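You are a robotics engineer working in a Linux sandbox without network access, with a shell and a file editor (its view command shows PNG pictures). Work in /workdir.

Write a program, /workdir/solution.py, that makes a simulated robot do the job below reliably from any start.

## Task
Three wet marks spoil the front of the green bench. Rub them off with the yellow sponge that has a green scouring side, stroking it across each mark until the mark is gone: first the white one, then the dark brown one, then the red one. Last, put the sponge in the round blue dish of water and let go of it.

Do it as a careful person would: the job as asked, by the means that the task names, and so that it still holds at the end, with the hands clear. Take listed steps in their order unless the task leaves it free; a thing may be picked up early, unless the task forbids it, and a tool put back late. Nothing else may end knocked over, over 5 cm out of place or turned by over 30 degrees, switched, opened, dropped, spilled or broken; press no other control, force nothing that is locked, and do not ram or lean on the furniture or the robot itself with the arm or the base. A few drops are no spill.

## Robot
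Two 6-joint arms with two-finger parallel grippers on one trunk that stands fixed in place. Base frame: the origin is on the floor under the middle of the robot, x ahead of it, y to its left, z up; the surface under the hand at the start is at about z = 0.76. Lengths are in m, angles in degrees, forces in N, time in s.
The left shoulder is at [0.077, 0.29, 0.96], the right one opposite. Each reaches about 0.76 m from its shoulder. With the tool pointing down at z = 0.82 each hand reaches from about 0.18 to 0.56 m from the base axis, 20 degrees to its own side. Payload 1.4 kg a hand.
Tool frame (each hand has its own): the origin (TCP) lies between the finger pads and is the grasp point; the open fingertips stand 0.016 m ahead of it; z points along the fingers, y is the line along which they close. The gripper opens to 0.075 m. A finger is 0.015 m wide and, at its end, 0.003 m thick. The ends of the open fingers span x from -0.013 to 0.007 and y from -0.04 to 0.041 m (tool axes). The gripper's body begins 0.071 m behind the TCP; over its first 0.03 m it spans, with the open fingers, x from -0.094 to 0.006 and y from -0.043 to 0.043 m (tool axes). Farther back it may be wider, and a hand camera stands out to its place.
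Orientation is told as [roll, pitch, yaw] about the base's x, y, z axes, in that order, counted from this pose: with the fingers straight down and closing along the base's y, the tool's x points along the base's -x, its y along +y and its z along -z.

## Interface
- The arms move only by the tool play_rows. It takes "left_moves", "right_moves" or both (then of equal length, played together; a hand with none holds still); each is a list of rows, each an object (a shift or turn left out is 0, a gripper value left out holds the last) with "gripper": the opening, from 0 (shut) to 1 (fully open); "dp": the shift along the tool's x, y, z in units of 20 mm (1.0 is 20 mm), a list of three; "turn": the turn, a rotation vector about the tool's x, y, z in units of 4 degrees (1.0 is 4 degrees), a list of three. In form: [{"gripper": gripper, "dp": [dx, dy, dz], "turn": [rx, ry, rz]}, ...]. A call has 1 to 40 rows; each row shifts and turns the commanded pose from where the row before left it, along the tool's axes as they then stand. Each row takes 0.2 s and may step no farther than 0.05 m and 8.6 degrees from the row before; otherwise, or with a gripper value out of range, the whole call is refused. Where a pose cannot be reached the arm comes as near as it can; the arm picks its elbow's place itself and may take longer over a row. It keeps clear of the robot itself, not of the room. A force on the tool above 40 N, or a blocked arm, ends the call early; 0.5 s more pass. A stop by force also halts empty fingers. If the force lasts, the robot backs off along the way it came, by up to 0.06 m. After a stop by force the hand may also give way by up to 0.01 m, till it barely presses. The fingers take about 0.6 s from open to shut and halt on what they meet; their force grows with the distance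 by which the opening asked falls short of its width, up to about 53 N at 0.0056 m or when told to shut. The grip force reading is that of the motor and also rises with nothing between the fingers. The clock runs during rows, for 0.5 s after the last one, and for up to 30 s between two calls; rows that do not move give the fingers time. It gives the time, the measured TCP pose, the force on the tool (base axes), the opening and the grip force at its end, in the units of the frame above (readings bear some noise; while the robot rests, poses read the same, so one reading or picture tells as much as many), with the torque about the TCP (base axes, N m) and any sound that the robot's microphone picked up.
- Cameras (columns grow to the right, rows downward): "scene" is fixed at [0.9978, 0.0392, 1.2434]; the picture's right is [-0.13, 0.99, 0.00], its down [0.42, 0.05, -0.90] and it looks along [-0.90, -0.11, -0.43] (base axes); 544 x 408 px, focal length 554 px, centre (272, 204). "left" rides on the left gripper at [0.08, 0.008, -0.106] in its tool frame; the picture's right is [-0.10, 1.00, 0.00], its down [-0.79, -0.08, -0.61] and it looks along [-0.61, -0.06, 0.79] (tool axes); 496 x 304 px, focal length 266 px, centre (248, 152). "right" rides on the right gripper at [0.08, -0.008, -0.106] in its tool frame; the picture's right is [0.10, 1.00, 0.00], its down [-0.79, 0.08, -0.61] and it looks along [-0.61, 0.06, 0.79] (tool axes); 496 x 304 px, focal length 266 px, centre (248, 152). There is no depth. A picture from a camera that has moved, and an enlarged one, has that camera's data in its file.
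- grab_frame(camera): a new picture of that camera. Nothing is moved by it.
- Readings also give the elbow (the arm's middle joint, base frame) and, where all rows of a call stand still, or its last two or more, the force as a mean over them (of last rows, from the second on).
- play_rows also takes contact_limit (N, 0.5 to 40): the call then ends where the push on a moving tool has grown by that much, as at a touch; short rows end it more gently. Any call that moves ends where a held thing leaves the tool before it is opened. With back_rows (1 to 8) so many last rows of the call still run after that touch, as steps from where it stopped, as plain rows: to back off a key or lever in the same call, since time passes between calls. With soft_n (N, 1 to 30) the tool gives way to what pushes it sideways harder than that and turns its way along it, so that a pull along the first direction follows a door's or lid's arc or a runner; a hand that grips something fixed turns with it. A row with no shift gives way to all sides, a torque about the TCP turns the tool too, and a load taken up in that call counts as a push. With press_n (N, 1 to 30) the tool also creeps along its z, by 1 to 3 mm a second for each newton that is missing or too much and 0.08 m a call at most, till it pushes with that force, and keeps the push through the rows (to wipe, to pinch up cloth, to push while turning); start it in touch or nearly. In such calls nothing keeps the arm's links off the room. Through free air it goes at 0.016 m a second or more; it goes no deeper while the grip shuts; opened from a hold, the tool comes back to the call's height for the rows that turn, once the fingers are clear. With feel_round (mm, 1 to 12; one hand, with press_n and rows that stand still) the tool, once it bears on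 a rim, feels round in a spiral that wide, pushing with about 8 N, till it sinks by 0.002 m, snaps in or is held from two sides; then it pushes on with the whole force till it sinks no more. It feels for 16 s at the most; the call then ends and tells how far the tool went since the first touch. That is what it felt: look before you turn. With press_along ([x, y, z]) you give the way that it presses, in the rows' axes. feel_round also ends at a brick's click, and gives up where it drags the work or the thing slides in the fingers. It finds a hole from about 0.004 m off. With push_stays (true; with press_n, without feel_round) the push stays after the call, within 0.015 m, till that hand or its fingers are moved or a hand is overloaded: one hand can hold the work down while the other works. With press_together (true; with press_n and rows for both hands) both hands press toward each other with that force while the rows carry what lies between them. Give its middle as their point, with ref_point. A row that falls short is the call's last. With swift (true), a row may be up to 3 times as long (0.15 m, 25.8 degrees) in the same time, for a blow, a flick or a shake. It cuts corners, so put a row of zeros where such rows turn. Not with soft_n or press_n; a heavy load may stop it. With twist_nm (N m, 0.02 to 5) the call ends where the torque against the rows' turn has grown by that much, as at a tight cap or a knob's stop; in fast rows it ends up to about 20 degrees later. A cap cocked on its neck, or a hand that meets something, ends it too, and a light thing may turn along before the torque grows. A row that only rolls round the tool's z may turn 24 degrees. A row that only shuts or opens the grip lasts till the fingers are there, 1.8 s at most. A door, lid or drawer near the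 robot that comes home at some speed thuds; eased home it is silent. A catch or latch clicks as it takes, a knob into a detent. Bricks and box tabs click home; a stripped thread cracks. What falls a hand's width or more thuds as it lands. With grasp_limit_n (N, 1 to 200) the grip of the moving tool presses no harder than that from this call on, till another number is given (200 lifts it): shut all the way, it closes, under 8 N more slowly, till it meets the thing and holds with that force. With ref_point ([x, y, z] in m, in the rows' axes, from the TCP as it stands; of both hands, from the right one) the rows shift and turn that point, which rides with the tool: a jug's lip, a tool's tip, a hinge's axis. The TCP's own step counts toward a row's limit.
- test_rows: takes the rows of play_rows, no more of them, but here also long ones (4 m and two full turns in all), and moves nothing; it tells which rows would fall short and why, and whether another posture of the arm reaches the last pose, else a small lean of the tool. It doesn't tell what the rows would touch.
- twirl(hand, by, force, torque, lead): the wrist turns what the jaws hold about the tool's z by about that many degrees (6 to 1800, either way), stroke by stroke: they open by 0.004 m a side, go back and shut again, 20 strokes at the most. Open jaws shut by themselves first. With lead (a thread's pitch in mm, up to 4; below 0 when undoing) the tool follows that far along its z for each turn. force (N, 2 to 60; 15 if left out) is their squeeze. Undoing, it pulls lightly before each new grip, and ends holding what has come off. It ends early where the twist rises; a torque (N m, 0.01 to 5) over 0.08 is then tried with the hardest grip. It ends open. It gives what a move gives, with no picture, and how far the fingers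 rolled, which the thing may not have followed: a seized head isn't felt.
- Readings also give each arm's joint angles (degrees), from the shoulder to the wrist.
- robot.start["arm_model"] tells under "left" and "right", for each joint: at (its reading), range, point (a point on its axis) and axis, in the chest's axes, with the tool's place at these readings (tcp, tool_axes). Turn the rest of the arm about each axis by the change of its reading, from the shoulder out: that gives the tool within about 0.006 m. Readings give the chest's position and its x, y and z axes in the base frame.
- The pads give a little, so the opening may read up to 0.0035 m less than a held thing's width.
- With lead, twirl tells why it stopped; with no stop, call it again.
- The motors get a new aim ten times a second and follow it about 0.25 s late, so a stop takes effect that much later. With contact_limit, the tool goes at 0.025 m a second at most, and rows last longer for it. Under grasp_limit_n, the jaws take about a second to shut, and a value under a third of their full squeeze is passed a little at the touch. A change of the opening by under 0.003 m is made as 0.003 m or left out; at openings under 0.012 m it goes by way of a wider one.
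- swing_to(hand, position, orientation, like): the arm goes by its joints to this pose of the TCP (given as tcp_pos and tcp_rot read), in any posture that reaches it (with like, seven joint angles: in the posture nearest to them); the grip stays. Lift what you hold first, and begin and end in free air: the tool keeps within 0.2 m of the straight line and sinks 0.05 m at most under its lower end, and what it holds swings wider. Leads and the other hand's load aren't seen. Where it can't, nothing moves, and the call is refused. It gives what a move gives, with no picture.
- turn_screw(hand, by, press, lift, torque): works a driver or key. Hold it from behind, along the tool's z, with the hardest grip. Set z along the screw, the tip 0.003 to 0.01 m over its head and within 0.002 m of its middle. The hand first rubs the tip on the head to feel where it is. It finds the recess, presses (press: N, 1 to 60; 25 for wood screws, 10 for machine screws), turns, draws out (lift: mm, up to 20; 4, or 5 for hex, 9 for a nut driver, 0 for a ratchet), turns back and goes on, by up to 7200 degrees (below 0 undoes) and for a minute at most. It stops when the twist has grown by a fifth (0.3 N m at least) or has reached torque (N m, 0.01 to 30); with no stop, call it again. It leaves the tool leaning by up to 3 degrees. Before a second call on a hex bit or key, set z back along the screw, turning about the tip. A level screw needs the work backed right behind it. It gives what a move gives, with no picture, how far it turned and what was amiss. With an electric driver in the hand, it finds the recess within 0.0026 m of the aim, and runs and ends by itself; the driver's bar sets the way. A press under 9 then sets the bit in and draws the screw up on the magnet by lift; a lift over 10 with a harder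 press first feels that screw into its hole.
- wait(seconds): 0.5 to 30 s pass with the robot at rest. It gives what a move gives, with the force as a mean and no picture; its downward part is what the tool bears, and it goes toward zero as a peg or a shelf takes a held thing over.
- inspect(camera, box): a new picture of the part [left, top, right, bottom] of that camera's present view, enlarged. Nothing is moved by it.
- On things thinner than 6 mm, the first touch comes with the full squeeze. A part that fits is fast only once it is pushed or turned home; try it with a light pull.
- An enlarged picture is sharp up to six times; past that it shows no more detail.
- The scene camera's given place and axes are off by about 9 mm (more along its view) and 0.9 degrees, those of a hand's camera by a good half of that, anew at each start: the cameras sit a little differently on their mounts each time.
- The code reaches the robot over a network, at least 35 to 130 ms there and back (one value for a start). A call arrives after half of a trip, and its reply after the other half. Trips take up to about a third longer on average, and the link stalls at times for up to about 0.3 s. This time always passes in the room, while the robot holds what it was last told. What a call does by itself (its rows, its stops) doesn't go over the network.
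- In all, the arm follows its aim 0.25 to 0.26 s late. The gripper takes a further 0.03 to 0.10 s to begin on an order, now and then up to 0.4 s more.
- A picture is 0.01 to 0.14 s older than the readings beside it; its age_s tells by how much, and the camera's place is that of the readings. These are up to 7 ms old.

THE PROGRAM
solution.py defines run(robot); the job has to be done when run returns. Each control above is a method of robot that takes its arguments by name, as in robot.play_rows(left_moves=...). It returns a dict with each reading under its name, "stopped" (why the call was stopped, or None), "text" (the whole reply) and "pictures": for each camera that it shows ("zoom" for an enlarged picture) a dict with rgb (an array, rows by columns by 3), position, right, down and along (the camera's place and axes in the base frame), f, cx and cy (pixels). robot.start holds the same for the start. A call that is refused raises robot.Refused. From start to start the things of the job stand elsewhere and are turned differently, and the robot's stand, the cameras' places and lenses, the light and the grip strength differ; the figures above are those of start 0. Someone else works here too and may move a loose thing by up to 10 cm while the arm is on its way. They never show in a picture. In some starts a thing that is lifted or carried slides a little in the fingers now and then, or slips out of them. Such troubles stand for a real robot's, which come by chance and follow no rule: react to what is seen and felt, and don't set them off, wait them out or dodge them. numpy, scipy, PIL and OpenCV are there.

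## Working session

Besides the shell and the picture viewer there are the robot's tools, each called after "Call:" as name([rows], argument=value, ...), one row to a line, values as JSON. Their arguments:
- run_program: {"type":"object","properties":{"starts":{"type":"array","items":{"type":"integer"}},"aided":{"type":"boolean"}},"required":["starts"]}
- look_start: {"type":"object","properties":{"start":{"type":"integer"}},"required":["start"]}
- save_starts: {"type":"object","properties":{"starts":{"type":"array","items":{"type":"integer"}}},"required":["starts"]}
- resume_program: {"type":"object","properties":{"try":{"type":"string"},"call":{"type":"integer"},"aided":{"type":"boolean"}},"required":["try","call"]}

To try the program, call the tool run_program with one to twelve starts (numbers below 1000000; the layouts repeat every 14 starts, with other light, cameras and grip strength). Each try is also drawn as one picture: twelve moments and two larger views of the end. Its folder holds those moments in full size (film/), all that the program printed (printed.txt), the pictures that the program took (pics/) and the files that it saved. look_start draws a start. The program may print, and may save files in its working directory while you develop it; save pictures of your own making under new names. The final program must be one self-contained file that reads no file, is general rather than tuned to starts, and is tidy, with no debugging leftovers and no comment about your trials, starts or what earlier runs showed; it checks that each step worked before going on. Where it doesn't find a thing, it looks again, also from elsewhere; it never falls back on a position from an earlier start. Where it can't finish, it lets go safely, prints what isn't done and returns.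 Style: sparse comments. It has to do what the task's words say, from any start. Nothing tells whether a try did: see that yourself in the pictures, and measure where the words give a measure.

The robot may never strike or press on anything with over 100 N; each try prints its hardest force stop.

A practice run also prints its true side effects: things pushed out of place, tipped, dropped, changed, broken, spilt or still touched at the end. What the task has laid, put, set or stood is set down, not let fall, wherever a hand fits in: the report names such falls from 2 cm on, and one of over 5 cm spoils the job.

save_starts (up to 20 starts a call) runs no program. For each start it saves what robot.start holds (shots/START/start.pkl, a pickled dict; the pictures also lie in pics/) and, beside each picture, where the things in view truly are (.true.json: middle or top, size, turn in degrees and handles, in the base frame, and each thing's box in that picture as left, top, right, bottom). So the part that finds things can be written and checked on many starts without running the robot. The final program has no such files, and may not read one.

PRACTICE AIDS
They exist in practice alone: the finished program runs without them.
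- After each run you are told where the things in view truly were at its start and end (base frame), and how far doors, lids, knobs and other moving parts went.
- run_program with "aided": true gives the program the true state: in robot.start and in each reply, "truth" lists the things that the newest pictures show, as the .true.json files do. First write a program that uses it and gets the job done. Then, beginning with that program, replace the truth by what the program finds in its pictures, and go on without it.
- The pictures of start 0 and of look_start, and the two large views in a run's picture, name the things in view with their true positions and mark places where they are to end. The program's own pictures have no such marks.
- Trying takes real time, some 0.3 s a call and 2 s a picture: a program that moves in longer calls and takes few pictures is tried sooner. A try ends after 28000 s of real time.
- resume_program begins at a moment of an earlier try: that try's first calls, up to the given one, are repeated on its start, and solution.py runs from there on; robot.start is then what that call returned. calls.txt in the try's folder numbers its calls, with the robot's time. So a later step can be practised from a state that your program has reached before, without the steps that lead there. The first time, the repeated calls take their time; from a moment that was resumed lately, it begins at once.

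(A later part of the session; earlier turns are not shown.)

```bash
cd /workdir && cat src/b_vision.py
```

```text
# ---------------------------------------------------------------- vision

def morph(mask, operation, size):
    kernel = np.ones((size, size), np.uint8)
    return cv2.morphologyEx(mask.astype(np.uint8), operation, kernel) > 0


def grow(mask, size):
    return morph(mask, cv2.MORPH_DILATE, size)


def tidy(mask, size):
    return morph(morph(mask, cv2.MORPH_CLOSE, 3), cv2.MORPH_OPEN, size)


def blobs(mask, least):
    n, labels, stats, _ = cv2.connectedComponentsWithStats(mask.astype(np.uint8))
    order = 1 + np.argsort(-stats[1:, cv2.CC_STAT_AREA])
    return [labels == k for k in order[:40] if stats[k, cv2.CC_STAT_AREA] >= least]


def middle(mask):
    return np.array([columns.mean(), rows.mean()]) + 0.5


def filled_hull(uv, shape):
    drawn = np.zeros(shape, np.uint8)
    cv2.fillConvexPoly(drawn, cv2.convexHull(uv.clip(-5000, 5000).astype(np.int32)), 1)
    return drawn > 0


class Colours:
    """Log colour ratios of a picture, which hardly change with the light."""

    def __init__(self, pic):
        self.log = np.log(cv2.GaussianBlur(pic["rgb"].astype(np.float32), (0, 0), 0.8) + 6)
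        r, g, b = np.moveaxis(self.log, 2, 0)
        top = self.log.max(2)
        self.greenness = g - (r + b) / 2
        self.greenish = (g - r > 0.03) & (g - b > 0.03)
        self.yellow = (np.minimum(r, g) - b > 0.5) & (g - r < 0.1) & (r - g < 0.4)
        self.green = (self.greenness > 0.23) & (g - r >= 0.1) & (g - b > 0.1)
        self.blue = (b - r > 0.2) & (b - g > 0.035) & (g - r > 0.1)
        grey = (top < np.log(100)) & (top - self.log.min(2) < 0.2) & (self.greenness < 0.015)
        self.metal = morph(grey, cv2.MORPH_OPEN, 5)


def contour(mask, keep):
    """Up to about 120 points on the border of a mask, where keep is set."""
    found = cv2.findContours(mask.astype(np.uint8), cv2.RETR_EXTERNAL, cv2.CHAIN_APPROX_NONE)[0]
    if not found:
        return np.zeros((0, 2)), 0.0
    border = np.concatenate(found)[:, 0]
    inner = np.zeros_like(keep)
    inner[2:-2, 2:-2] = keep[2:-2, 2:-2]
    free = inner[border[:, 1], border[:, 0]]
    return border[free][::max(1, len(border) // 120)] + 0.5, free.mean()


def outside(pic, solid, points):
    """Pixel distance of border points from the outline of a convex solid."""
    uv = project(pic, solid)
    hull = uv[cv2.convexHull(uv.astype(np.float32), returnPoints=False)[:, 0]]
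    edge = np.roll(hull, -1, 0) - hull
    normal = edge[:, ::-1] * [1, -1] / (np.linalg.norm(edge, axis=1)[:, None] + 1e-9)
    return (points @ normal.T - (hull * normal).sum(1)).max(1) + 0.45


def sponge_mask(pic, colours, split=False):
    """Pixels of the sponge: yellow beside deep green, plus the paler sheen of its top."""
    c, parts = colours, []
    for blob in blobs(tidy(c.yellow | c.green, 3), 120):
        score = min(2 * (blob & c.yellow).sum(), 4 * (blob & c.green).sum())
        place = on_level(pic["position"], ray(pic, middle(blob)), BENCH_Z + 0.02)
        if score > 15 and in_area(place):
            parts.append((score, blob, place))
    if not parts:
        return None
    _, seed, place = max(parts, key=lambda part: part[0])
    if split:
        seed = np.any([blob for _, blob, p in parts if apart(p, place) < 0.08], 0)
    distance = cv2.distanceTransform((~seed).astype(np.uint8), cv2.DIST_L2, 3) / np.sqrt(seed.sum())
    around = c.greenness[(distance > 0.05) & (distance < 1) & ~c.metal]
    base = np.percentile(around, 45) if around.size else 0.05
    top = (c.greenness > base + 0.05) & c.greenish & (distance < 1.5) & ~c.yellow
    core = c.greenness[morph(top, cv2.MORPH_ERODE, 5)]
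    if core.size:
        top &= c.greenness > base + 0.5 * (np.percentile(core, 30) - base)
    parts = [b for b in blobs(tidy(c.yellow | top, 5), 20) if (b & seed).any()]
    return np.any(parts, 0) if parts else None


class Sponge:
    """Pose of the sponge in one picture; axes has its length as x and the bench normal as z."""
    LIES = {"flat": (0, 2), "flipped": (180, 2), "edge": (90, 1)}

    def __init__(self, pic, colours, mask, lie, guess, known_axes=None, height=0.0):
        c = colours
        self.pic, self.lie = pic, lie
        roll, standing = self.LIES[lie]
        self.level = BENCH_Z + SPONGE[standing] / 2 + height
        clear = ~grow(c.metal & ~mask, 9)
        by_yellow = grow(c.yellow & mask, 3)
        outline, self.seen = contour(mask, clear if known_axes is None else clear & by_yellow)
        seam, _ = contour(morph(mask & ~c.yellow, cv2.MORPH_OPEN, 3), clear & by_yellow)
        prior = np.eye(3) if known_axes is None else known_axes
        slack = [0.04, 0.04, 1e3] if known_axes is None else [0.003] * 3

        def misfit(v):
            body = Rotation.from_rotvec(v[3:]).as_matrix() @ start @ turn(roll)
            green_side = (pic["position"] - v[:3]) @ body[:, 2] > SEAM
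            near = GREEN_PART if green_side else YELLOW_PART
            return np.r_[outside(pic, WHOLE @ body.T + v[:3], outline),
                         outside(pic, near @ body.T + v[:3], seam),
                         v[3:] / slack, (v[2] - self.level) / 0.02]

        start = prior @ turn(yaw=guess[1])
        fit = least_squares(misfit, np.r_[guess[0], 0, 0, 0], loss="soft_l1",
                            x_scale=[0.01] * 3 + [0.1] * 3, max_nfev=40)
        self.centre = fit.x[:3]
        self.axes = Rotation.from_rotvec(fit.x[3:]).as_matrix() @ start
        self.yaw = bearing(self.axes[:, 0])
        self.place = on_level(pic["position"], self.centre - pic["position"], self.level)
        drawn = project(pic, WHOLE @ (self.axes @ turn(roll)).T + self.centre)
        shown = filled_hull(drawn, mask.shape) & ~c.metal
        self.match = (shown & mask).sum() / max(1, (shown | mask).sum())
        self.cost = fit.cost / max(len(outline), 1) + 5 * (1 - self.match)
        self.sound = (len(outline) > 20 and abs(self.centre[2] - self.level) < 0.07
                      and self.axes[2, 2] > np.cos(np.radians(18)))


def find_sponge(pic):
    colours = Colours(pic)
    mask = sponge_mask(pic, colours)
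    if mask is None:
        return None
    place = on_level(pic["position"], ray(pic, middle(mask)), BENCH_Z + 0.02)
    fits = []
    for lie in Sponge.LIES:
        yaws = range(0, 360 if lie == "edge" else 180, 45)
        fits += [Sponge(pic, colours, mask, lie, (place, yaw)) for yaw in yaws]
        best = min((f for f in fits if f.sound), key=lambda f: f.cost, default=None)
        if best and best.match > 0.9 and best.cost < 0.8:
            break
    return best if best and best.match > 0.65 and best.seen > 0.45 else None


def find_dish(pic):
    """Middle of the dish's rim."""
    c, level = Colours(pic), BENCH_Z + DISH_HEIGHT
    clear = ~grow(c.metal | c.yellow | c.green, 9)
    parts = blobs(tidy(c.blue, 3), 200)[:6]
    places = [on_level(pic["position"], ray(pic, middle(p)), level - 0.02) for p in parts]
    for guess in filter(in_area, places[:3]):
        mask = np.any([p for p, q in zip(parts, places) if apart(q, guess) < 0.14], 0)
        within = morph(filled_hull(np.argwhere(mask)[:, ::-1], mask.shape), cv2.MORPH_ERODE, 7)
        outline, _ = contour(mask, clear & ~within)
        if len(outline) < 20:
            continue

        def misfit(v):
            solid = DISH @ Rotation.from_rotvec([v[3], v[4], 0]).as_matrix().T + v[:3]
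            return np.r_[outside(pic, solid, outline), v[3:] / 0.03, (v[2] - level) / 0.02]

        fit = least_squares(misfit, np.r_[guess[:2], level, 0, 0], loss="soft_l1", x_scale=0.01)
        sectors = {int(bearing(uv) // 30) for uv in outline - project(pic, fit.x[:3])}
        if np.median(np.abs(fit.fun)) < 1.5 and abs(fit.x[2] - level) < 0.06 and len(sectors) > 6:
            return on_level(pic["position"], fit.x[:3] - pic["position"], level)
    return None


class Patch:
    """A picture redrawn as the bench from above, in log colours."""

    def __init__(self, pic, area, cell):
        self.cell = cell
        x, y = np.meshgrid(np.arange(area[0], area[1], cell), np.arange(area[2], area[3], cell),
                           indexing="ij")
        self.points = np.stack([x, y, np.full_like(x, BENCH_Z)], -1)
        self.uv = (project(pic, self.points) - 0.5).clip(-10, 5000).astype(np.float32)
        c = Colours(pic)
        things = np.zeros_like(c.metal)
        for blob in blobs(grow(c.metal, 5), 100):
            if blob[[0, -1]].any() or blob[:, [0, -1]].any():
                things |= blob
        for blob in blobs(tidy(c.blue, 5), 200):
            things |= filled_hull(np.argwhere(blob)[:, ::-1], blob.shape)
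        sponge = sponge_mask(pic, c)
        if sponge is not None:
            things |= grow(sponge, 5)
        self.log = self.redraw(c.log)
        self.free = self.redraw((~things).astype(np.float32)) > 0.99
        self.bench = self.free & (self.redraw(c.greenness) > 0)

    def redraw(self, image):
        return cv2.remap(image, self.uv[..., 0], self.uv[..., 1], cv2.INTER_LINEAR)

    def contrast(self, reach=0.1):
        """Log colour against the median of the bench around."""
        if self.bench.sum() < 50:
            return np.zeros_like(self.log)
        size = int(reach / self.cell) | 1
        weight = cv2.blur(self.bench.astype(np.float32), (size, size))[..., None]
        mean = cv2.blur(self.log * self.bench[..., None], (size, size))
        mean = (mean + 1e-3 * np.median(self.log[self.bench], 0)) / (weight + 1e-3)
        filled = np.where(self.bench[..., None], self.log, mean)
        ground = cv2.medianBlur(((filled - 3) * 98).clip(0, 255).astype(np.uint8), size)
        return self.log - ((ground + 0.5) / 98 + 3).astype(np.float32)


def find_marks(pic):
    """List of (colour, place, whole) for the wet marks that a picture shows."""
    patch = Patch(pic, AREA, 0.002)
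    d = patch.contrast()
    redder = d[..., 0] - d[..., 1]
    odd = patch.free & ((d.min(2) > 0.22) | (redder > 0.3) | ((redder > 0.11) & (d[..., 1] < -0.1)))
    marks = []
    for blob in blobs(tidy(odd, 5), 60):
        place = patch.points[blob].mean(0)
        ring = grow(blob, 15) & ~grow(blob, 7) & patch.free
        if ring.sum() < 80 or patch.bench[ring].mean() < 0.7:
            continue
        ground = np.median(patch.log[ring], 0)
        tint = np.median(patch.log[blob], 0) - ground
        alike = tidy(patch.free & ((patch.log - ground) @ tint > 0.55 * tint @ tint), 3)
        labels = cv2.connectedComponents(alike.astype(np.uint8))[1]
        spread = blob | (alike & np.isin(labels, labels[blob]))
        if apart(patch.points[spread], place).max() > 0.06:
            continue
        r, g, b = tint
        reddest = np.median(patch.log[blob & (redder >= np.percentile(redder[blob], 75))], 0) - ground
        if reddest[0] - reddest[1] > 0.35 and reddest[0] > 0.05:
            colour = "red"
        elif min(r, g, b) > 0.2 and np.percentile(d[..., 1][grow(blob, 5)], 4) > -0.25:
            colour = "white"
        elif r - g > 0.1 and g < 0.1:
            colour = "brown"
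        else:
            continue
        marks.append((colour, place, patch.free[grow(blob, 5)].mean() > 0.97))
    return marks


def stands_out(contrast, limit):
    d = cv2.GaussianBlur(contrast, (0, 0), 1.0)
    return (np.abs(d.mean(2)) > limit) | (np.abs(d[..., 0] - d[..., 1]) > 0.6 * limit)


class Stain:
    """Follows what is left of a mark through patches that were all taken from one view."""

    def __init__(self, patch, place, others, untouched):
        distance = apart(patch.points, place)
        self.first = self.now = patch.contrast(0.06)
        self.unknown = distance < (0.045 if untouched else 0.065)
        fixtures = grow(stands_out(self.first, 0.16) & ~self.unknown, 7)
        self.zone = (distance < 0.095) & ~fixtures & ~grow(~patch.free, 7)
        for other in others:
            self.zone &= apart(patch.points, other) > 0.045

    def remains(self, patch, rubbed):
        """Where to rub next, or None once nothing shows and rubbing has stopped making a change."""
        before, self.now = self.now, patch.contrast(0.06)
        zone = self.zone & ~grow(~patch.free, 7)
        if zone[self.unknown].sum() < 0.6 * self.zone[self.unknown].sum():
            raise Trouble("the mark is hidden")
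        changed = zone & morph(stands_out(self.now - before, 0.06), cv2.MORPH_OPEN, 2)
        new = stands_out(self.now - self.first, 0.1) & stands_out(self.now, 0.07)
        left = zone & np.where(self.unknown, stands_out(self.now, 0.14), new)
        self.blot = (zone & morph(stands_out(self.now, 0.2), cv2.MORPH_OPEN, 5)).sum() > 40
        if not self.blot:
            self.zone &= ~grow(left & ~grow(changed, 7) & (apart(patch.points, rubbed) < 0.05), 3)
        spots = blobs(left & self.zone, 4)
        dev("remains", [(s.sum(), patch.points[s].mean(0)[:2] - rubbed[:2]) for s in spots[:4]], changed.sum(), self.blot)  # dev
        if not spots:
            spots = blobs(changed, 40)
        return patch.points[spots[0]].mean(0) if spots else None


def find_fingertips(pic):
    c, tips = Colours(pic), []
    for left, right in ((125, 225), (275, 375)):
        value = c.log[85:175, left:right].max(2)
        dark, light = np.percentile(value[60:], 15), np.median(value[:30])
        finger = (value < dark + 0.6 * (light - dark)) & (c.greenness[85:175, left:right] < 0.05)
        found = blobs(morph(finger, cv2.MORPH_OPEN, 3), 200)
        if not found:
            return None
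        top = np.nonzero(found[0].any(1))[0][0]
        end = found[0][top:top + 6]
        if not 5 < top < 65 or end.sum() > 70:
            return None
        tips.append([left + middle(end)[0], 85 + top])
    return np.array(tips)




def sightings(pic):
    """List of (name, place, weight) for all that a picture shows of the job."""
    found = [(colour, place, 1.0 if whole else 0.5) for colour, place, whole in find_marks(pic)]
    sponge, dish = find_sponge(pic), find_dish(pic)
    if sponge:
        found.append(("sponge", sponge.place, 1.0))
    if dish is not None:
        found.append(("dish", dish, 1.0))
    return found


def locate(views):
    """Places that the views agree on, allowing each camera to be turned from where it is read."""
    places, kept = {}, []
    for name in ORDER + ("sponge", "dish"):
        seen = [(k, p, w) for k, (_, _, found) in enumerate(views) for n, p, w in found if n == name]
        groups = [[s for s in seen if apart(s[1], p) < 0.08] for _, p, _ in seen]
        best = max(groups, key=lambda group: sum(s[2] for s in group), default=[])
        if sum(s[2] for s in best) >= 2:
            kept += [(len(places), *s) for s in best]
            places[name] = np.median([s[1] for s in best], 0)
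    if not places:
        return {}
    thing, view, point, weight = map(np.array, zip(*kept))
    eye = np.array([v[0]["position"] for v in views])[view]
    slack = np.array([[v[1]] for v in views])

    def unit(v):
        return v / np.linalg.norm(v, axis=1)[:, None]

    def misfit(v):
        twists, flat = v[:3 * len(views)].reshape(-1, 3), v[3 * len(views):].reshape(-1, 2)
        turned = Rotation.from_rotvec(twists[view]).apply(unit(point - eye))
        error = turned - unit(np.c_[flat[thing], point[:, 2]] - eye)
        return np.r_[(error * weight[:, None]).ravel() / 0.015, (twists / slack).ravel()]

    start = np.r_[np.zeros(3 * len(views)), np.ravel([p[:2] for p in places.values()])]
    flat = least_squares(misfit, start, loss="soft_l1").x[3 * len(views):].reshape(-1, 2)
    return {name: at_height(p, BENCH_Z) for name, p in zip(places, flat)}
```

```bash
cd /workdir && cat src/c_arm.py src/z_dev.py
```

```text
# ---------------------------------------------------------------- arms

class Arm:
    JOINTS = [0, 1, 3, 4, 5, 6]

    def __init__(self, robot, side):
        self.robot, self.side, self.sign = robot, side, 1 if side == "left" else -1
        model, chest = robot.start["arm_model"][side], np.array(robot.start["chest position"])
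        self.at = np.radians(model["at"])[self.JOINTS]
        self.low, self.high = np.radians(model["range"])[self.JOINTS].T
        self.pivots = np.array(model["point"])[self.JOINTS] + chest
        self.hinges = np.array(model["axis"])[self.JOINTS]
        self.hinges /= np.linalg.norm(self.hinges, axis=1)[:, None]
        self.tcp = np.array(model["tcp"]) + chest
        self.tool = Rotation.from_matrix(np.array(model["tool_axes"]).T).as_matrix()
        self.base = self.pivots[0]
        self.note(robot.start)
        self.command = self.pose.copy()
        self.tips = []
        self.bias = np.zeros(3)
        self.tilt, self.askew, self.floor = 0, np.zeros(2), GRIP_Z
        self.held_at, self.held_view = self.pose[:3], None

    def note(self, reply):
        self.pose = np.r_[reply[self.side + "_tcp_pos"], reply[self.side + "_tcp_rot"]]
        self.width = reply[self.side + "_grip_width"]
        self.squeeze = reply[self.side + "_finger_force"]

    def outward(self, place):
        return bearing(np.asarray(place)[:2] - self.base[:2])

    def reaches(self, pose, spare=0.0):
        """Whether the joints allow this pose, moved outward by spare."""
        goal = pose[:3] + turn(yaw=self.outward(pose)) @ [spare, 0, 0]
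        goal_axes, q, before = tool_axes(pose), self.at.copy(), np.inf
        for count in range(60):
            rotation, shift, pivots, hinges = np.eye(3), np.zeros(3), [], []
            steps = Rotation.from_rotvec(self.hinges * (q - self.at)[:, None]).as_matrix()
            for pivot, hinge, step in zip(self.pivots, self.hinges, steps):
                pivots.append(rotation @ pivot + shift)
                hinges.append(rotation @ hinge)
                shift, rotation = pivots[-1] - rotation @ step @ pivot, rotation @ step
            tcp = rotation @ self.tcp + shift
            twist = Rotation.from_matrix(goal_axes @ (rotation @ self.tool).T).as_rotvec()
            error = np.r_[goal - tcp, 0.2 * twist]
            size = np.linalg.norm(error)
            if size < 0.001 or (count > 12 and size > 0.97 * before):
                break
            jacobian = np.vstack([np.cross(hinges, tcp - pivots).T, 0.2 * np.transpose(hinges)])
            dq = np.linalg.solve(jacobian.T @ jacobian + 3e-4 * np.eye(6), jacobian.T @ error)
            q = np.clip(q + dq * min(1, 0.4 / np.abs(dq).max()), self.low + 0.06, self.high - 0.06)
            before = size
        return size < 0.001

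    def spare(self, pose, enough=0.05):
        """How much farther out the arm could hold this pose; below zero if it can't."""
        if self.reaches(pose, enough):
            return enough if self.reaches(pose) else -0.1
        low, high = -0.11, enough
        for _ in range(5):
            half = (low + high) / 2
            low, high = (half, high) if self.reaches(pose, half) else (low, half)
        return low

    def within_reach(self, pose):
        """This pose, drawn in as far as the arm needs."""
        if self.reaches(pose, 0.008):
            return pose
        inward = self.spare(pose, 0.008) - 0.008
        nearer = pose + np.r_[turn(yaw=self.outward(pose)) @ [inward, 0, 0], 0, 0, 0]
        return nearer if self.reaches(nearer) else pose

    def holding(self, pose):
        """This pose with the height and lean at which the held sponge lies flat on the bench."""
        return np.r_[pose[:2], self.floor, pose[3:5] + self.askew, pose[5]]

    def play(self, rows):
        """Play rows; gives the reason if they did not all run as asked."""
        reply = self.robot.play_rows(**{self.side + "_moves": rows})
        self.note(reply)
        dev_reply(self, reply)  # dev
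        return reply["stopped"] or ("out of reach" if "out of reach" in reply["text"] else None)

    def move(self, goal, step=0.035, rest=0):
        """Move the commanded pose straight to the goal and tell whether it got there."""
        for _ in range(3):
            change, lag, rows = goal - self.command, self.pose - self.command, []
            n = min(38, int(max(np.linalg.norm(change[:3]) / step, np.abs(change[3:]).sum() / 8)) + 1)
            for k in range(n):
                axes, following = (tool_axes(self.command + change * j / n) for j in (k, k + 1))
                twist = Rotation.from_matrix(axes.T @ following).as_rotvec()
                rows.append({"dp": (axes.T @ change[:3] / n / 0.02).tolist(),
                             "turn": (np.degrees(twist) / 4).tolist()})
            reason = self.play(rows + [{}] * rest)
            if reason is None:
                self.command = goal.copy()
                return True
            self.command = self.pose - lag if reason == "out of reach" else self.pose.copy()
            # The soft sponge can set off the loss alarm while it is still held
            if "left the tool" not in reason or not self.holds():
                break
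        return False

    def settle(self, goal, within=0.002, step=0.012, tries=4):
        """Bring the measured pose to the goal, against sag and friction."""
        for attempt in range(tries):
            error = goal - self.pose
            if np.abs(error[:3]).max() < within and np.abs(error[3:]).max() < 1.5:
                break
            if not self.move(self.command + error * (0.8 if attempt else 1), step=step):
                raise Trouble(f"the {self.side} hand could not get there")

    def travel(self, goal, height):
        """Go to the goal, crossing over at no less than this height."""
        way = [goal]
        if apart(self.command, goal) > 0.03 or abs(goal[5] - self.command[5]) > 15:
            way = [np.r_[p[:2], height, p[3:]] for p in (self.command, goal) if p[2] < height - 0.01] + way
        arrived = all(self.move(self.within_reach(p), rest=p is goal) for p in way)
        if np.abs(self.pose - self.command)[:3].max() > 0.025:
            self.command = self.pose.copy()
        return arrived

    def park(self):
        place = stance((0.24, self.sign * 0.38), 1.03, self.sign * 15, 10)
        if np.abs(place - self.command).max() > 1e-6:
            self.travel(place, 0.92)

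    def grip(self, opening):
        for _ in range(2):
            if not self.play([{"gripper": opening}, {}, {}]):
                break
            self.command = self.pose.copy()

    def holds(self):
        return self.squeeze > 2.5 and 0.02 < self.width < 0.06

    def viewpoint(self, target, eye):
        """The pose that shows the target from the eye's place, clear of the fingers."""
        line = target - eye
        tilt = np.degrees(np.arctan2(np.hypot(*line[:2]), -line[2])) - 20
        pose = stance(eye, eye[2], bearing(line), tilt)
        pose[:3] -= tool_axes(pose) @ EYE
        return pose

    def look(self, target, eye):
        self.travel(self.viewpoint(target, eye), 0.92)
        return self.picture()

    def sponge_in_view(self):
        colours = Colours(self.picture())
        return morph(colours.yellow | colours.green, cv2.MORPH_OPEN, 5)[:200, 100:400]

    def picture(self, box=None):
        """A picture whose camera place is corrected by where it shows the fingertips."""
        if box is None:
            reply = self.robot.grab_frame(camera=self.side)
        else:
            reply = self.robot.inspect(camera=self.side, box=box)
        pic, axes = dict(reply["pictures"]["zoom" if box else self.side]), tool_axes(self.pose)
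        tips = find_fingertips(pic) if box is None and self.width > 0.073 else None
        if tips is not None:
            points = self.pose[:3] + FINGERTIPS @ axes.T
            fit = least_squares(lambda v: (project(pic, points - axes @ v) - tips).ravel(), [0, 0, 0])
            if np.abs(fit.x).max() < 0.015:
                self.tips.append(fit.x)
        if self.tips:
            pic["position"] = pic["position"] + axes @ np.median(self.tips, 0)
        dev_picture(self, reply, pic)  # dev
        return pic


import pickle, time
np.set_printoptions(precision=4, suppress=True, linewidth=220, legacy="1.25" if np.__version__ > "2" else False)
DEV = {"pics": [], "patches": [], "n": 0, "t": 0, "reply": None}
def dev(*a):
    print(f"[{DEV['n']} {DEV['t']}]", *a, file=DEV["f"], flush=True)
def dev_start(robot):
    DEV["f"] = open("log.txt", "w"); DEV["robot"] = robot; DEV["t0"] = time.time()
    DEV["truth"] = {x["name"]: x for x in robot.start.get("truth", [])}
def dev_seen(reply):
    DEV["n"] += 1; DEV["t"] = reply.get("time_s", DEV["t"]); DEV["reply"] = reply
    for x in reply.get("truth", []):
        old = DEV["truth"].get(x["name"])
        if old and "dish" in x["name"] and apart(old["centre"], x["centre"]) > 0.004:
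            dev("DISH MOVED", old["centre"], x["centre"])
        DEV["truth"][x["name"]] = x
def dev_reply(arm, reply):
    dev_seen(reply)
    if reply["stopped"] or "out of reach" in reply["text"]:
        dev("STOP", arm.side, reply["stopped"], [l for l in reply["text"].split("\n") if "reach" in l], arm.command, arm.pose, arm.width, arm.squeeze)
    extra = [k for k in reply if not k.startswith(("left_", "right_", "chest", "text", "time", "truth", "pict", "stop", "left joints", "right joints"))]
    if extra: dev("EXTRA", {k: reply[k] for k in extra})
def dev_picture(arm, reply, pic):
    dev_seen(reply)
    DEV["pics"].append((DEV["n"], arm.side, pic, arm.pose.copy(), reply.get("truth")))
def dev_truth(tag, arm):
    out = ""
    if DEV["truth"]:
        r = DEV["robot"].grab_frame(camera=arm.side); dev_seen(r)
        DEV["pics"].append((DEV["n"], arm.side + " " + tag, r["pictures"][arm.side], arm.pose.copy(), r.get("truth")))
        s = DEV["truth"].get("sponge"); d = [x for k, x in DEV["truth"].items() if "dish" in k]
        if s:
            c = np.array(s["corners"])
            out = f"sponge {s['centre']} zs {c[:, 2]} rel {turn(yaw=-arm.pose[5]) @ (np.array(s['centre']) - arm.pose[:3])} dish-sponge {(np.array(d[0]['centre']) - s['centre'])[:2] if d else None}"
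    dev(tag, arm.side, arm.pose, "err", (arm.pose - arm.command)[:3], arm.width, arm.squeeze, out)
def dev_patch(colour, patch):
    DEV["patches"].append((DEV["n"], colour, DEV["pics"][-1][2], patch.points[0, 0], patch.points[-1, -1]))
def dev_end(job):
    dev("END", job.todo, job.setbacks, round(time.time() - DEV["t0"]))
    pickle.dump({k: DEV[k] for k in ("pics", "patches")}, open("log.pkl", "wb"))
```

```bash
cd /workdir && cat src/d_job.py
```

```text
class Watch:
    """The view of one place from the hand that does not hold the sponge."""

    def __init__(self, arm, place, eye):
        self.arm, self.eye = arm, eye
        self.aim(place)

    def aim(self, place):
        self.place = at_height(place, BENCH_Z)
        self.whole = self.arm.look(self.place, self.eye)

    def zoom(self):
        uv = project(self.whole, self.place + np.r_[circle(0.125), circle(0.1, 0.1)])
        size = self.whole["rgb"].shape[1::-1]
        return self.arm.picture(np.r_[uv.min(0), uv.max(0)].clip(0, size * 2).astype(int).tolist())

    def patch(self):
        x, y = self.place[:2]
        patch = Patch(self.zoom(), (x - 0.1, x + 0.1, y - 0.1, y + 0.1), 0.001)
        dev_patch("", patch)  # dev
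        return patch


def held_sponge(pic, lie, heading, height):
    """Where a picture shows the sponge that is held this high above the bench."""
    colours = Colours(pic)
    mask = sponge_mask(pic, colours, split=True)
    if mask is None:
        return None
    level = BENCH_Z + SPONGE[2] / 2 + height
    guess = on_level(pic["position"], ray(pic, middle(mask)), level)
    fit = Sponge(pic, colours, mask, lie, (guess, heading), height=height)
    dev("held fit", fit.place, guess, fit.centre, fit.yaw, heading, fit.match, fit.sound)  # dev
    return fit.place if fit.sound and fit.match > 0.6 and apart(fit.place, guess) < 0.03 else guess


# ---------------------------------------------------------------- the job

class Job:
    def __init__(self, robot):
        self.robot = robot
        self.arms = [Arm(robot, "left"), Arm(robot, "right")]
        self.todo = list(ORDER) + ["dish"]
        self.places = {}
        self.touched = set()
        self.holder = None
        self.setbacks = 0

    def other(self, arm):
        return self.arms[arm is self.arms[0]]

    def do(self):
        self.survey(ORDER + ("sponge", "dish"), self.robot.start["pictures"])
        while self.todo:
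            try:
                arm = self.hand_for_next()
                if self.todo[0] == "dish":
                    self.stow(arm)
                else:
                    self.wipe(arm, self.todo[0])
                print("done:", self.todo.pop(0))
            except Trouble as trouble:
                dev("TROUBLE", trouble)  # dev
                self.setbacks += 1
                if self.setbacks > 15:
                    raise
                print(f"{trouble}; trying again")
                self.regroup()
        for arm in self.arms:
            arm.park()

    def regroup(self):
        holder = self.holder
        if holder and not holder.holds():
            self.places["sponge"], self.holder = at_height(holder.held_at, BENCH_Z), None
        for arm in self.arms:
            if arm is not self.holder and arm.width < 0.07:
                arm.grip(1)
            if arm.pose[2] < GRIP_Z + 0.06:
                arm.move(np.r_[arm.pose[:2], GRIP_Z + 0.08, arm.pose[3:]], step=0.015)
        if holder:
            self.other(holder).park()

    def survey(self, names, pictures):
        views = [(pic, 0.02 if name == "scene" else 0.07, sightings(pic)) for name, pic in pictures.items()]
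        for eye, targets in SURVEY:
            for arm in self.arms:
                for target in targets if arm is not self.holder else ():
                    pic = arm.look(*np.array([target, eye]) * [1, arm.sign, 1])
                    views.append((pic, 0.07, sightings(pic)))
            places = locate(views)
            dev("survey", places)  # dev
            if all(name in places for name in names):
                self.places.update({name: places[name] for name in names})
                return
        raise Trouble("could not find: " + ", ".join(name for name in names if name not in places))

    # Choosing hands and poses

    def room(self, pose):
        """Gap between the hand's camera or body and the dish."""
        points = pose[:3] + HAND[:, :3] @ tool_axes(pose).T
        beside = apart(points, self.places["dish"]) - DISH_RIM - 0.035
        return (np.maximum(beside, points[:, 2] - BENCH_Z - DISH_HEIGHT) - HAND[:, 3]).min()

    def best_stance(self, arm, name, tilt):
        """The easiest pose for holding the sponge on a place, and the margin that it leaves."""
        place, best = self.places[name] + arm.bias, (-np.inf, None)
        for swing in (0, 15, -15, 30, -30, 45, -45):
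            pose = stance(place, GRIP_Z, arm.outward(place) + swing, tilt)
            ease = min(arm.spare(pose), 0.05 if name == "dish" else 0.02 + self.room(pose))
            if ease > best[0] + 0.003:
                best = ease, pose
            if ease >= 0.05:
                break
        return best

    def share_out(self):
        """Which hand takes the sponge to each place still to do, with few changes of hands."""
        def strain(arm, name):
            ease = max(self.best_stance(arm, name, tilt)[0] for tilt in TILTS)
            return 35 * (0.05 - ease) + 10 * (ease < 0.005)

        names = ([] if self.holder else ["sponge"]) + self.todo
        strains = {(arm, name): strain(arm, name) for arm in self.arms for name in names}

        def cost(hands):
            chain = ((self.holder,) if self.holder else ()) + hands
            changes = sum(1 - 0.1 * k for k in range(1, len(chain)) if chain[k] is not chain[k - 1])
            return changes + sum(strains[pair] for pair in zip(hands, names))

        hands = min(product(self.arms, repeat=len(names)), key=cost)
        dev("share", [(n, h.side, round(strains[h, n], 2), round(strains[self.other(h), n], 2)) for h, n in zip(hands, names)])  # dev
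        return dict(zip(names, hands))

    def hand_for_next(self):
        hands = self.share_out()
        arm = hands[self.todo[0]]
        if self.holder is None:
            first = hands["sponge"]
            self.pick(first, [name for name in self.todo if hands[name] is first])
        if self.holder is not arm or self.best_stance(arm, self.todo[0], arm.tilt)[0] < 0 or self.slid(arm):
            errands = [name for name in self.todo if hands[name] is arm]
            self.lay_down(arm, errands)
            self.pick(arm, errands)
        return arm

    def best_grasp(self, arm, place, yaw, errands):
        """The easiest pose for taking a sponge that lies so, and the margin that it leaves."""
        best = (-np.inf, None)
        for tilt in TILTS:
            later = min([self.best_stance(arm, name, tilt)[0] for name in errands], default=0.05)
            nearer = arm.outward(place) + wrap(yaw - arm.outward(place), 180)
            for heading in (nearer, nearer - 180 * np.sign(nearer - arm.outward(place))):
                pose = stance(place, GRIP_Z, heading, tilt)
                way = [shifted(pose, back, 0, up - APPROACH[-1][1]) for back, up in APPROACH]
                ease = min(min(arm.spare(p), 0.02 + self.room(p)) for p in way)
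                score = ease + min(later, 0.05) - (ease < 0.01)
                if score > best[0] + 0.005:
                    best = score, pose, ease
        return best[2], best[1]

    # Taking and leaving the sponge

    def look_for_sponge(self, arm):
        """The sponge as this hand's camera sees it from near by."""
        for swing, tilt, distance in ((0, 40, 0.27), (0, 40, 0.4), (-arm.sign * 35, 35, 0.36)):
            place = self.places["sponge"]
            line = turn(0, -tilt, arm.outward(place) + swing) @ [0, 0, -distance]
            sponge = find_sponge(arm.look(place, place - line))
            if sponge:
                if apart(sponge.place, place) > 0.04:
                    self.places["sponge"] = at_height(sponge.place, BENCH_Z)
                if sponge.seen > 0.8:
                    return sponge
        if sponge:
            return sponge
        arm.park()
        self.survey(("sponge", "dish"), self.robot.grab_frame(camera="scene")["pictures"])
        raise Trouble("the sponge was not where it was last seen")

    def pick(self, arm, errands):
        self.other(arm).park()
        sponge = self.look_for_sponge(arm)
        ease, grasp = self.best_grasp(arm, sponge.place, sponge.yaw, errands)
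        dev("pick", arm.side, sponge.lie, sponge.place, sponge.yaw, ease, grasp)  # dev
        if sponge.lie == "edge" or ease < 0:
            raise Trouble("the sponge lay badly for taking")
        tilt = -grasp[4]
        if not arm.travel(shifted(grasp, APPROACH[0][0], 0, APPROACH[0][1]), GRIP_Z + 0.1):
            raise Trouble("the way to the sponge is blocked")
        centre, axes = sponge.place, turn(yaw=grasp[5])
        for stage, (back, up) in enumerate(APPROACH):
            for attempt in range(4):
                level = turn(yaw=bearing(axes[:, 0])) @ axes.T
                shift = level @ (centre + axes @ [back, 0, up] - arm.pose[:3])
                dev("servo", stage, attempt, turn(yaw=-grasp[5]) @ shift)  # dev
                within = [0.007, 0.003, 0.004] if stage > 1 else 0.012
                if attempt and np.all(np.abs(turn(yaw=-grasp[5]) @ shift) < within):
                    break
                if stage or attempt:
                    goal = np.r_[arm.pose[:3] + shift, angles(axes @ turn(0, -tilt, 0))]
                    arm.settle(goal, 0.003 if stage > 1 else 0.008, tries=2)
                fit = self.refit(arm, sponge.lie, centre, axes, close=stage > 1)
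                if apart(fit.centre, centre) > (0.025 if stage else 0.06):
                    self.places["sponge"] = at_height(fit.place, BENCH_Z)
                    raise Trouble("the sponge has moved")
                centre, axes = fit.centre, fit.axes
        arm.grip(SQUEEZE)
        arm.tilt, arm.floor, arm.held_at = tilt, arm.pose[2], arm.pose[:3]
        arm.askew = arm.pose[3:5] - [0, -tilt]
        self.holder, self.lie = arm, sponge.lie
        dev_truth("gripped", arm)  # dev
        arm.held_view = arm.sponge_in_view()
        arm.move(shifted(arm.command, up=0.045), step=0.012)
        self.check_hold(arm)

    def slid(self, arm):
        """Whether the sponge no longer sits in the fingers as it was taken."""
        now = arm.sponge_in_view()
        overlap = (now & arm.held_view).sum() / max(1, (now | arm.held_view).sum())
        dev("overlap", round(overlap, 2), arm.squeeze, arm.width)  # dev
        return overlap < 0.5 or arm.squeeze < 5

    def refit(self, arm, lie, centre, axes, close):
        pic = arm.picture()
        colours = Colours(pic)
        mask = sponge_mask(pic, colours)
        if mask is None:
            raise Trouble("the sponge is out of sight")
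        if close:
            fit = Sponge(pic, colours, mask, lie, (centre, 0), known_axes=axes)
        else:
            fit = Sponge(pic, colours, mask, lie, (centre, bearing(axes[:, 0])))
        dev("refit", fit.centre, angles(fit.axes), round(fit.match, 2), round(fit.seen, 2), round(fit.cost, 2), fit.sound)  # dev
        if not fit.sound or fit.match < (0.4 if close else 0.7):
            raise Trouble("the sponge does not lie as it did")
        return fit

    def check_hold(self, arm):
        if not arm.holds():
            dev_truth("lost", arm)  # dev
            raise Trouble("the sponge is not in the hand")
        arm.held_at = arm.pose[:3]

    def carry(self, arm, goal):
        """Take the sponge to a pose, low over the bench but clear of the dish."""
        way = np.linspace(arm.command, goal, 8)
        near = any(apart(p, self.places["dish"]) < 0.19 or self.room(p) < 0.02 for p in way)
        arrived = arm.travel(goal, arm.floor + (0.085 if near else 0.045))
        self.check_hold(arm)
        if not arrived:
            raise Trouble("the way is blocked")

    def touch_down(self, arm, level):
        """Lower the sponge till the hand stops following."""
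        arm.move(np.r_[arm.command[:2], arm.command[2] + level + 0.016 - arm.pose[2], arm.command[3:]], 0.006)
        lag = arm.pose[2] - arm.command[2]
        while arm.pose[2] - arm.command[2] < lag + PRESS - 0.003:
            self.check_hold(arm)
            lag = min(lag, arm.pose[2] - arm.command[2])
            if arm.pose[2] < level - 0.04 or not arm.move(shifted(arm.command, up=-0.009), 0.005):
                raise Trouble("the sponge did not come to rest where it should")
            dev("lowering", arm.pose[2], arm.pose[2] - arm.command[2], lag, DEV["reply"][arm.side + "_force"])  # dev
        self.check_hold(arm)
        dev_truth("touch", arm)  # dev
        return lag

    def set_down(self, arm, level):
        lag = self.touch_down(arm, level)
        arm.move(np.r_[arm.command[:2], arm.pose[2] - lag, arm.command[3:]], step=0.006)
        self.check_hold(arm)
        dev_truth("release", arm)  # dev
        arm.grip(1)
        self.places["sponge"], self.holder = at_height(arm.pose[:3] - arm.bias, BENCH_Z), None
        arm.move(np.r_[arm.command[:2], arm.pose[2] + 0.1, arm.command[3:]], step=0.015)

    def free_spot(self, giver, taker, errands):
        """A pose that leaves the sponge on clear bench, where the taker can get it."""
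        known = np.array([p[:2] for p in self.places.values()], np.float32)
        marks = [self.places[name] for name in self.todo[:-1]]
        low, high = known.min(0) - 0.03, known.max(0) + 0.03
        spots = [np.array([x, y, BENCH_Z]) for x in np.arange(low[0], high[0], 0.02)
                 for y in np.arange(low[1], high[1], 0.02)
                 if cv2.pointPolygonTest(cv2.convexHull(known), (x, y), True) > -0.025]
        spots = [p for p in spots if apart(p, self.places["dish"]) > 0.175]
        spots.sort(key=lambda p: max(apart(p, giver.base), apart(p, taker.base)))
        best = (-np.inf, None)
        for spot in spots:
            for swing in (0, 20, -20, 40, -40):
                heading = (giver.outward(spot) + taker.outward(spot)) / 2 + swing
                pose = stance(spot, GRIP_Z, heading, giver.tilt)
                lane = [shifted(pose, ahead) for ahead in (0.02, -0.02, -0.07)]
                ease = min([apart(p, mark) - 0.055 for p in lane for mark in marks] + [0.02 + self.room(pose)])
                if ease > best[0]:
                    ease = min(ease, giver.spare(shifted(pose, up=0.05)))
                if ease > best[0]:
                    ease = min(ease, self.best_grasp(taker, spot, heading, errands)[0])
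                if ease > best[0]:
                    best = ease, pose
                if ease > 0.035:
                    return pose
        if best[0] < 0:
            raise Trouble("no free spot for changing the grip")
        return best[1]

    def lay_down(self, taker, errands):
        giver = self.holder
        self.other(giver).park()
        pose = giver.holding(self.free_spot(giver, taker, errands))
        pose[:3] += giver.bias
        dev("lay down", pose)  # dev
        self.carry(giver, shifted(pose, up=0.04))
        giver.settle(shifted(pose, up=0.04), 0.006, tries=2)
        self.set_down(giver, giver.floor)

    # Wiping

    def watches(self, arm, place):
        """One view of a place after the other, from wherever the hand can get to."""
        eyes = [at_height(place, BENCH_Z) + [-back, arm.sign * aside, up] for back, aside, up in WATCH_FROM]
        eyes = [eye for eye in eyes if arm.spare(arm.viewpoint(place, eye), 0.03) > 0.02
                and arm.reaches(arm.viewpoint(place, eye), -0.03)] or eyes
        for eye in np.roll(eyes, -(self.setbacks // 3), axis=0):
            yield Watch(arm, place, eye)

    def watch_mark(self, arm, colour):
        """A view of a mark, centred on it as that camera sees it."""
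        place = self.places[colour]
        for watch in self.watches(arm, place):
            for _ in range(3):
                seen = [p for name, p, _ in find_marks(watch.whole) if name == colour and apart(p, place) < 0.12]
                if not seen:
                    break
                found = min(seen, key=lambda p: apart(p, place))
                if apart(found, watch.place) < 0.035:
                    watch.place = found
                    return watch, True
                watch.aim(found)
            if colour in self.touched:
                return watch, False
        raise Trouble(f"the {colour} mark is not to be seen")

    def stand_back(self, arm, pose):
        self.carry(arm, shifted(pose, -0.045, arm.sign * 0.065, 0.08))

    def wipe(self, arm, colour):
        pose = arm.holding(self.best_stance(arm, colour, arm.tilt)[1])
        self.stand_back(arm, pose)
        watch, found = self.watch_mark(self.other(arm), colour)
        target = watch.place
        others = [self.places[name] - self.places[colour] + target for name in self.todo[1:-1]]
        stain = Stain(watch.patch(), target, others, colour not in self.touched)
        for _ in range(7):
            self.rub(arm, watch, target, pose, colour)
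            self.stand_back(arm, pose)
            target = stain.remains(watch.patch(), target)
            if target is None:
                return
            for share in np.arange(min(1, 0.05 / max(apart(target, watch.place), 1e-3)), 0, -0.1):
                offset = share * (target - watch.place)
                if self.clear_of_things(self.places[colour] + offset, pose[5]):
                    break
            target = watch.place + offset
        if stain.blot:
            raise Trouble(f"the {colour} mark has not come off")

    def clear_of_things(self, place, heading):
        """Whether the sponge can lie here without touching the dish or a mark whose turn is to come."""
        for name in self.todo[1:]:
            offset = np.abs(turn(yaw=-heading) @ (self.places[name] - place))[:2]
            gap = np.linalg.norm(np.maximum(offset - np.array(SPONGE[:2]) / 2, 0))
            if gap < (DISH_RIM + 0.015 if name == "dish" else 0.045):
                return False
        return True

    def rub(self, arm, watch, target, pose, colour):
        """Set the sponge on a place of the watched view and stroke it to and fro there."""
        offset = np.r_[(target - watch.place)[:2], 0, 0, 0, 0]
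        hover = shifted(pose, up=0.04) + offset
        self.carry(arm, hover)
        seen = held_sponge(watch.zoom(), self.lie, pose[5], arm.pose[2] - arm.floor)
        if seen is not None and 0.008 < apart(seen, target) < 0.09:
            arm.move(arm.within_reach(arm.command + np.r_[(target - seen)[:2], 0, 0, 0, 0]), step=0.015)
        self.touched.add(colour)
        lag = self.touch_down(arm, arm.floor)
        arm.floor = arm.pose[2]
        seen = held_sponge(watch.zoom(), self.lie, pose[5], 0)
        if seen is None or apart(seen, target) > 0.06:
            raise Trouble("the sponge is not on the mark")
        dev("rub offset", target - seen)  # dev
        centre = np.r_[(arm.pose[:3] + target - seen)[:2], arm.floor - lag - PRESS, pose[3:]]
        pose[:3] = at_height(centre - offset, arm.floor)
        arm.bias = at_height(pose[:3] - self.places[colour], 0)
        self.stroke(arm, centre, self.places[colour] + offset[:3])
        arm.move(np.r_[arm.pose[:2], arm.floor + 0.04, pose[3:]], step=0.012)
        self.check_hold(arm)

    def stroke(self, arm, centre, place):
        """Stroke about a pose, leading each way by as much as friction held the hand back before."""
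        leads, last = np.zeros((4, 6)), np.zeros(2)
        for end in STROKES:
            for share in (1, 0.8, 0.6, 0.4, 0.2, 0):
                goal = shifted(centre, *(share * end))
                if self.clear_of_things(place + (goal - centre)[:3], centre[5]):
                    break
            lead, last = leads[round(bearing(end - last) / 90) % 4], end
            command = arm.within_reach(goal + lead + [0, 0, 0, 0, 2, 0])
            ran = arm.move(command, step=0.015)
            self.check_hold(arm)
            dev("stroke", end, share, turn(yaw=-centre[5]) @ (arm.pose - goal)[:3], arm.pose[3:] - goal[3:], arm.squeeze, DEV["reply"][arm.side + "_force"], ran)  # dev
            if ran:
                lead[:2] = (0.8 * (command - arm.pose)[:2]).clip(-LAG_LIMIT, LAG_LIMIT)
            else:
                centre[2] += 0.003

    # Putting the sponge away

    def watch_dish(self, arm):
        for watch in self.watches(arm, self.places["dish"]):
            for _ in range(3):
                found = find_dish(watch.whole)
                if found is None:
                    break
                if apart(found, watch.place) < 0.04:
                    watch.place = at_height(found, BENCH_Z)
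                    return watch, found
                watch.aim(found)
        self.survey(("dish",), self.robot.grab_frame(camera="scene")["pictures"])
        raise Trouble("the dish was not where it was last seen")

    def stow(self, arm):
        self.other(arm).park()
        pose = arm.holding(self.best_stance(arm, "dish", arm.tilt)[1])
        hover = shifted(pose, up=0.085)
        self.carry(arm, hover)
        watch, dish = self.watch_dish(self.other(arm))
        for _ in range(5):
            arm.settle(hover, 0.004, tries=2)
            self.check_hold(arm)
            pic = watch.zoom()
            again = find_dish(pic)
            dish = dish if again is None else again
            seen = held_sponge(pic, self.lie, pose[5], arm.pose[2] - arm.floor)
            dev("stow", dish, again, seen)  # dev
            dev_truth("hover", arm)  # dev
            if seen is None:
                raise Trouble("the sponge is not over the dish")
            if apart(seen, dish) < 0.006:
                break
            hover[:2] = (arm.pose[:3] + dish - seen)[:2]
        self.set_down(arm, arm.floor + 0.007)
        watch.zoom()  # dev
        arm.move(arm.within_reach(shifted(arm.command, -0.06, arm.sign * 0.08, 0.04)))
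        watch.zoom()  # dev


def run(robot):
    dev_start(robot)  # dev
    job = Job(robot)
    try:
        job.do()
    except (Trouble, robot.Refused) as problem:
        print(f"stopped: {problem}; not done: {', '.join(job.todo)}")
    finally:  # dev
        dev_end(job)  # dev
```

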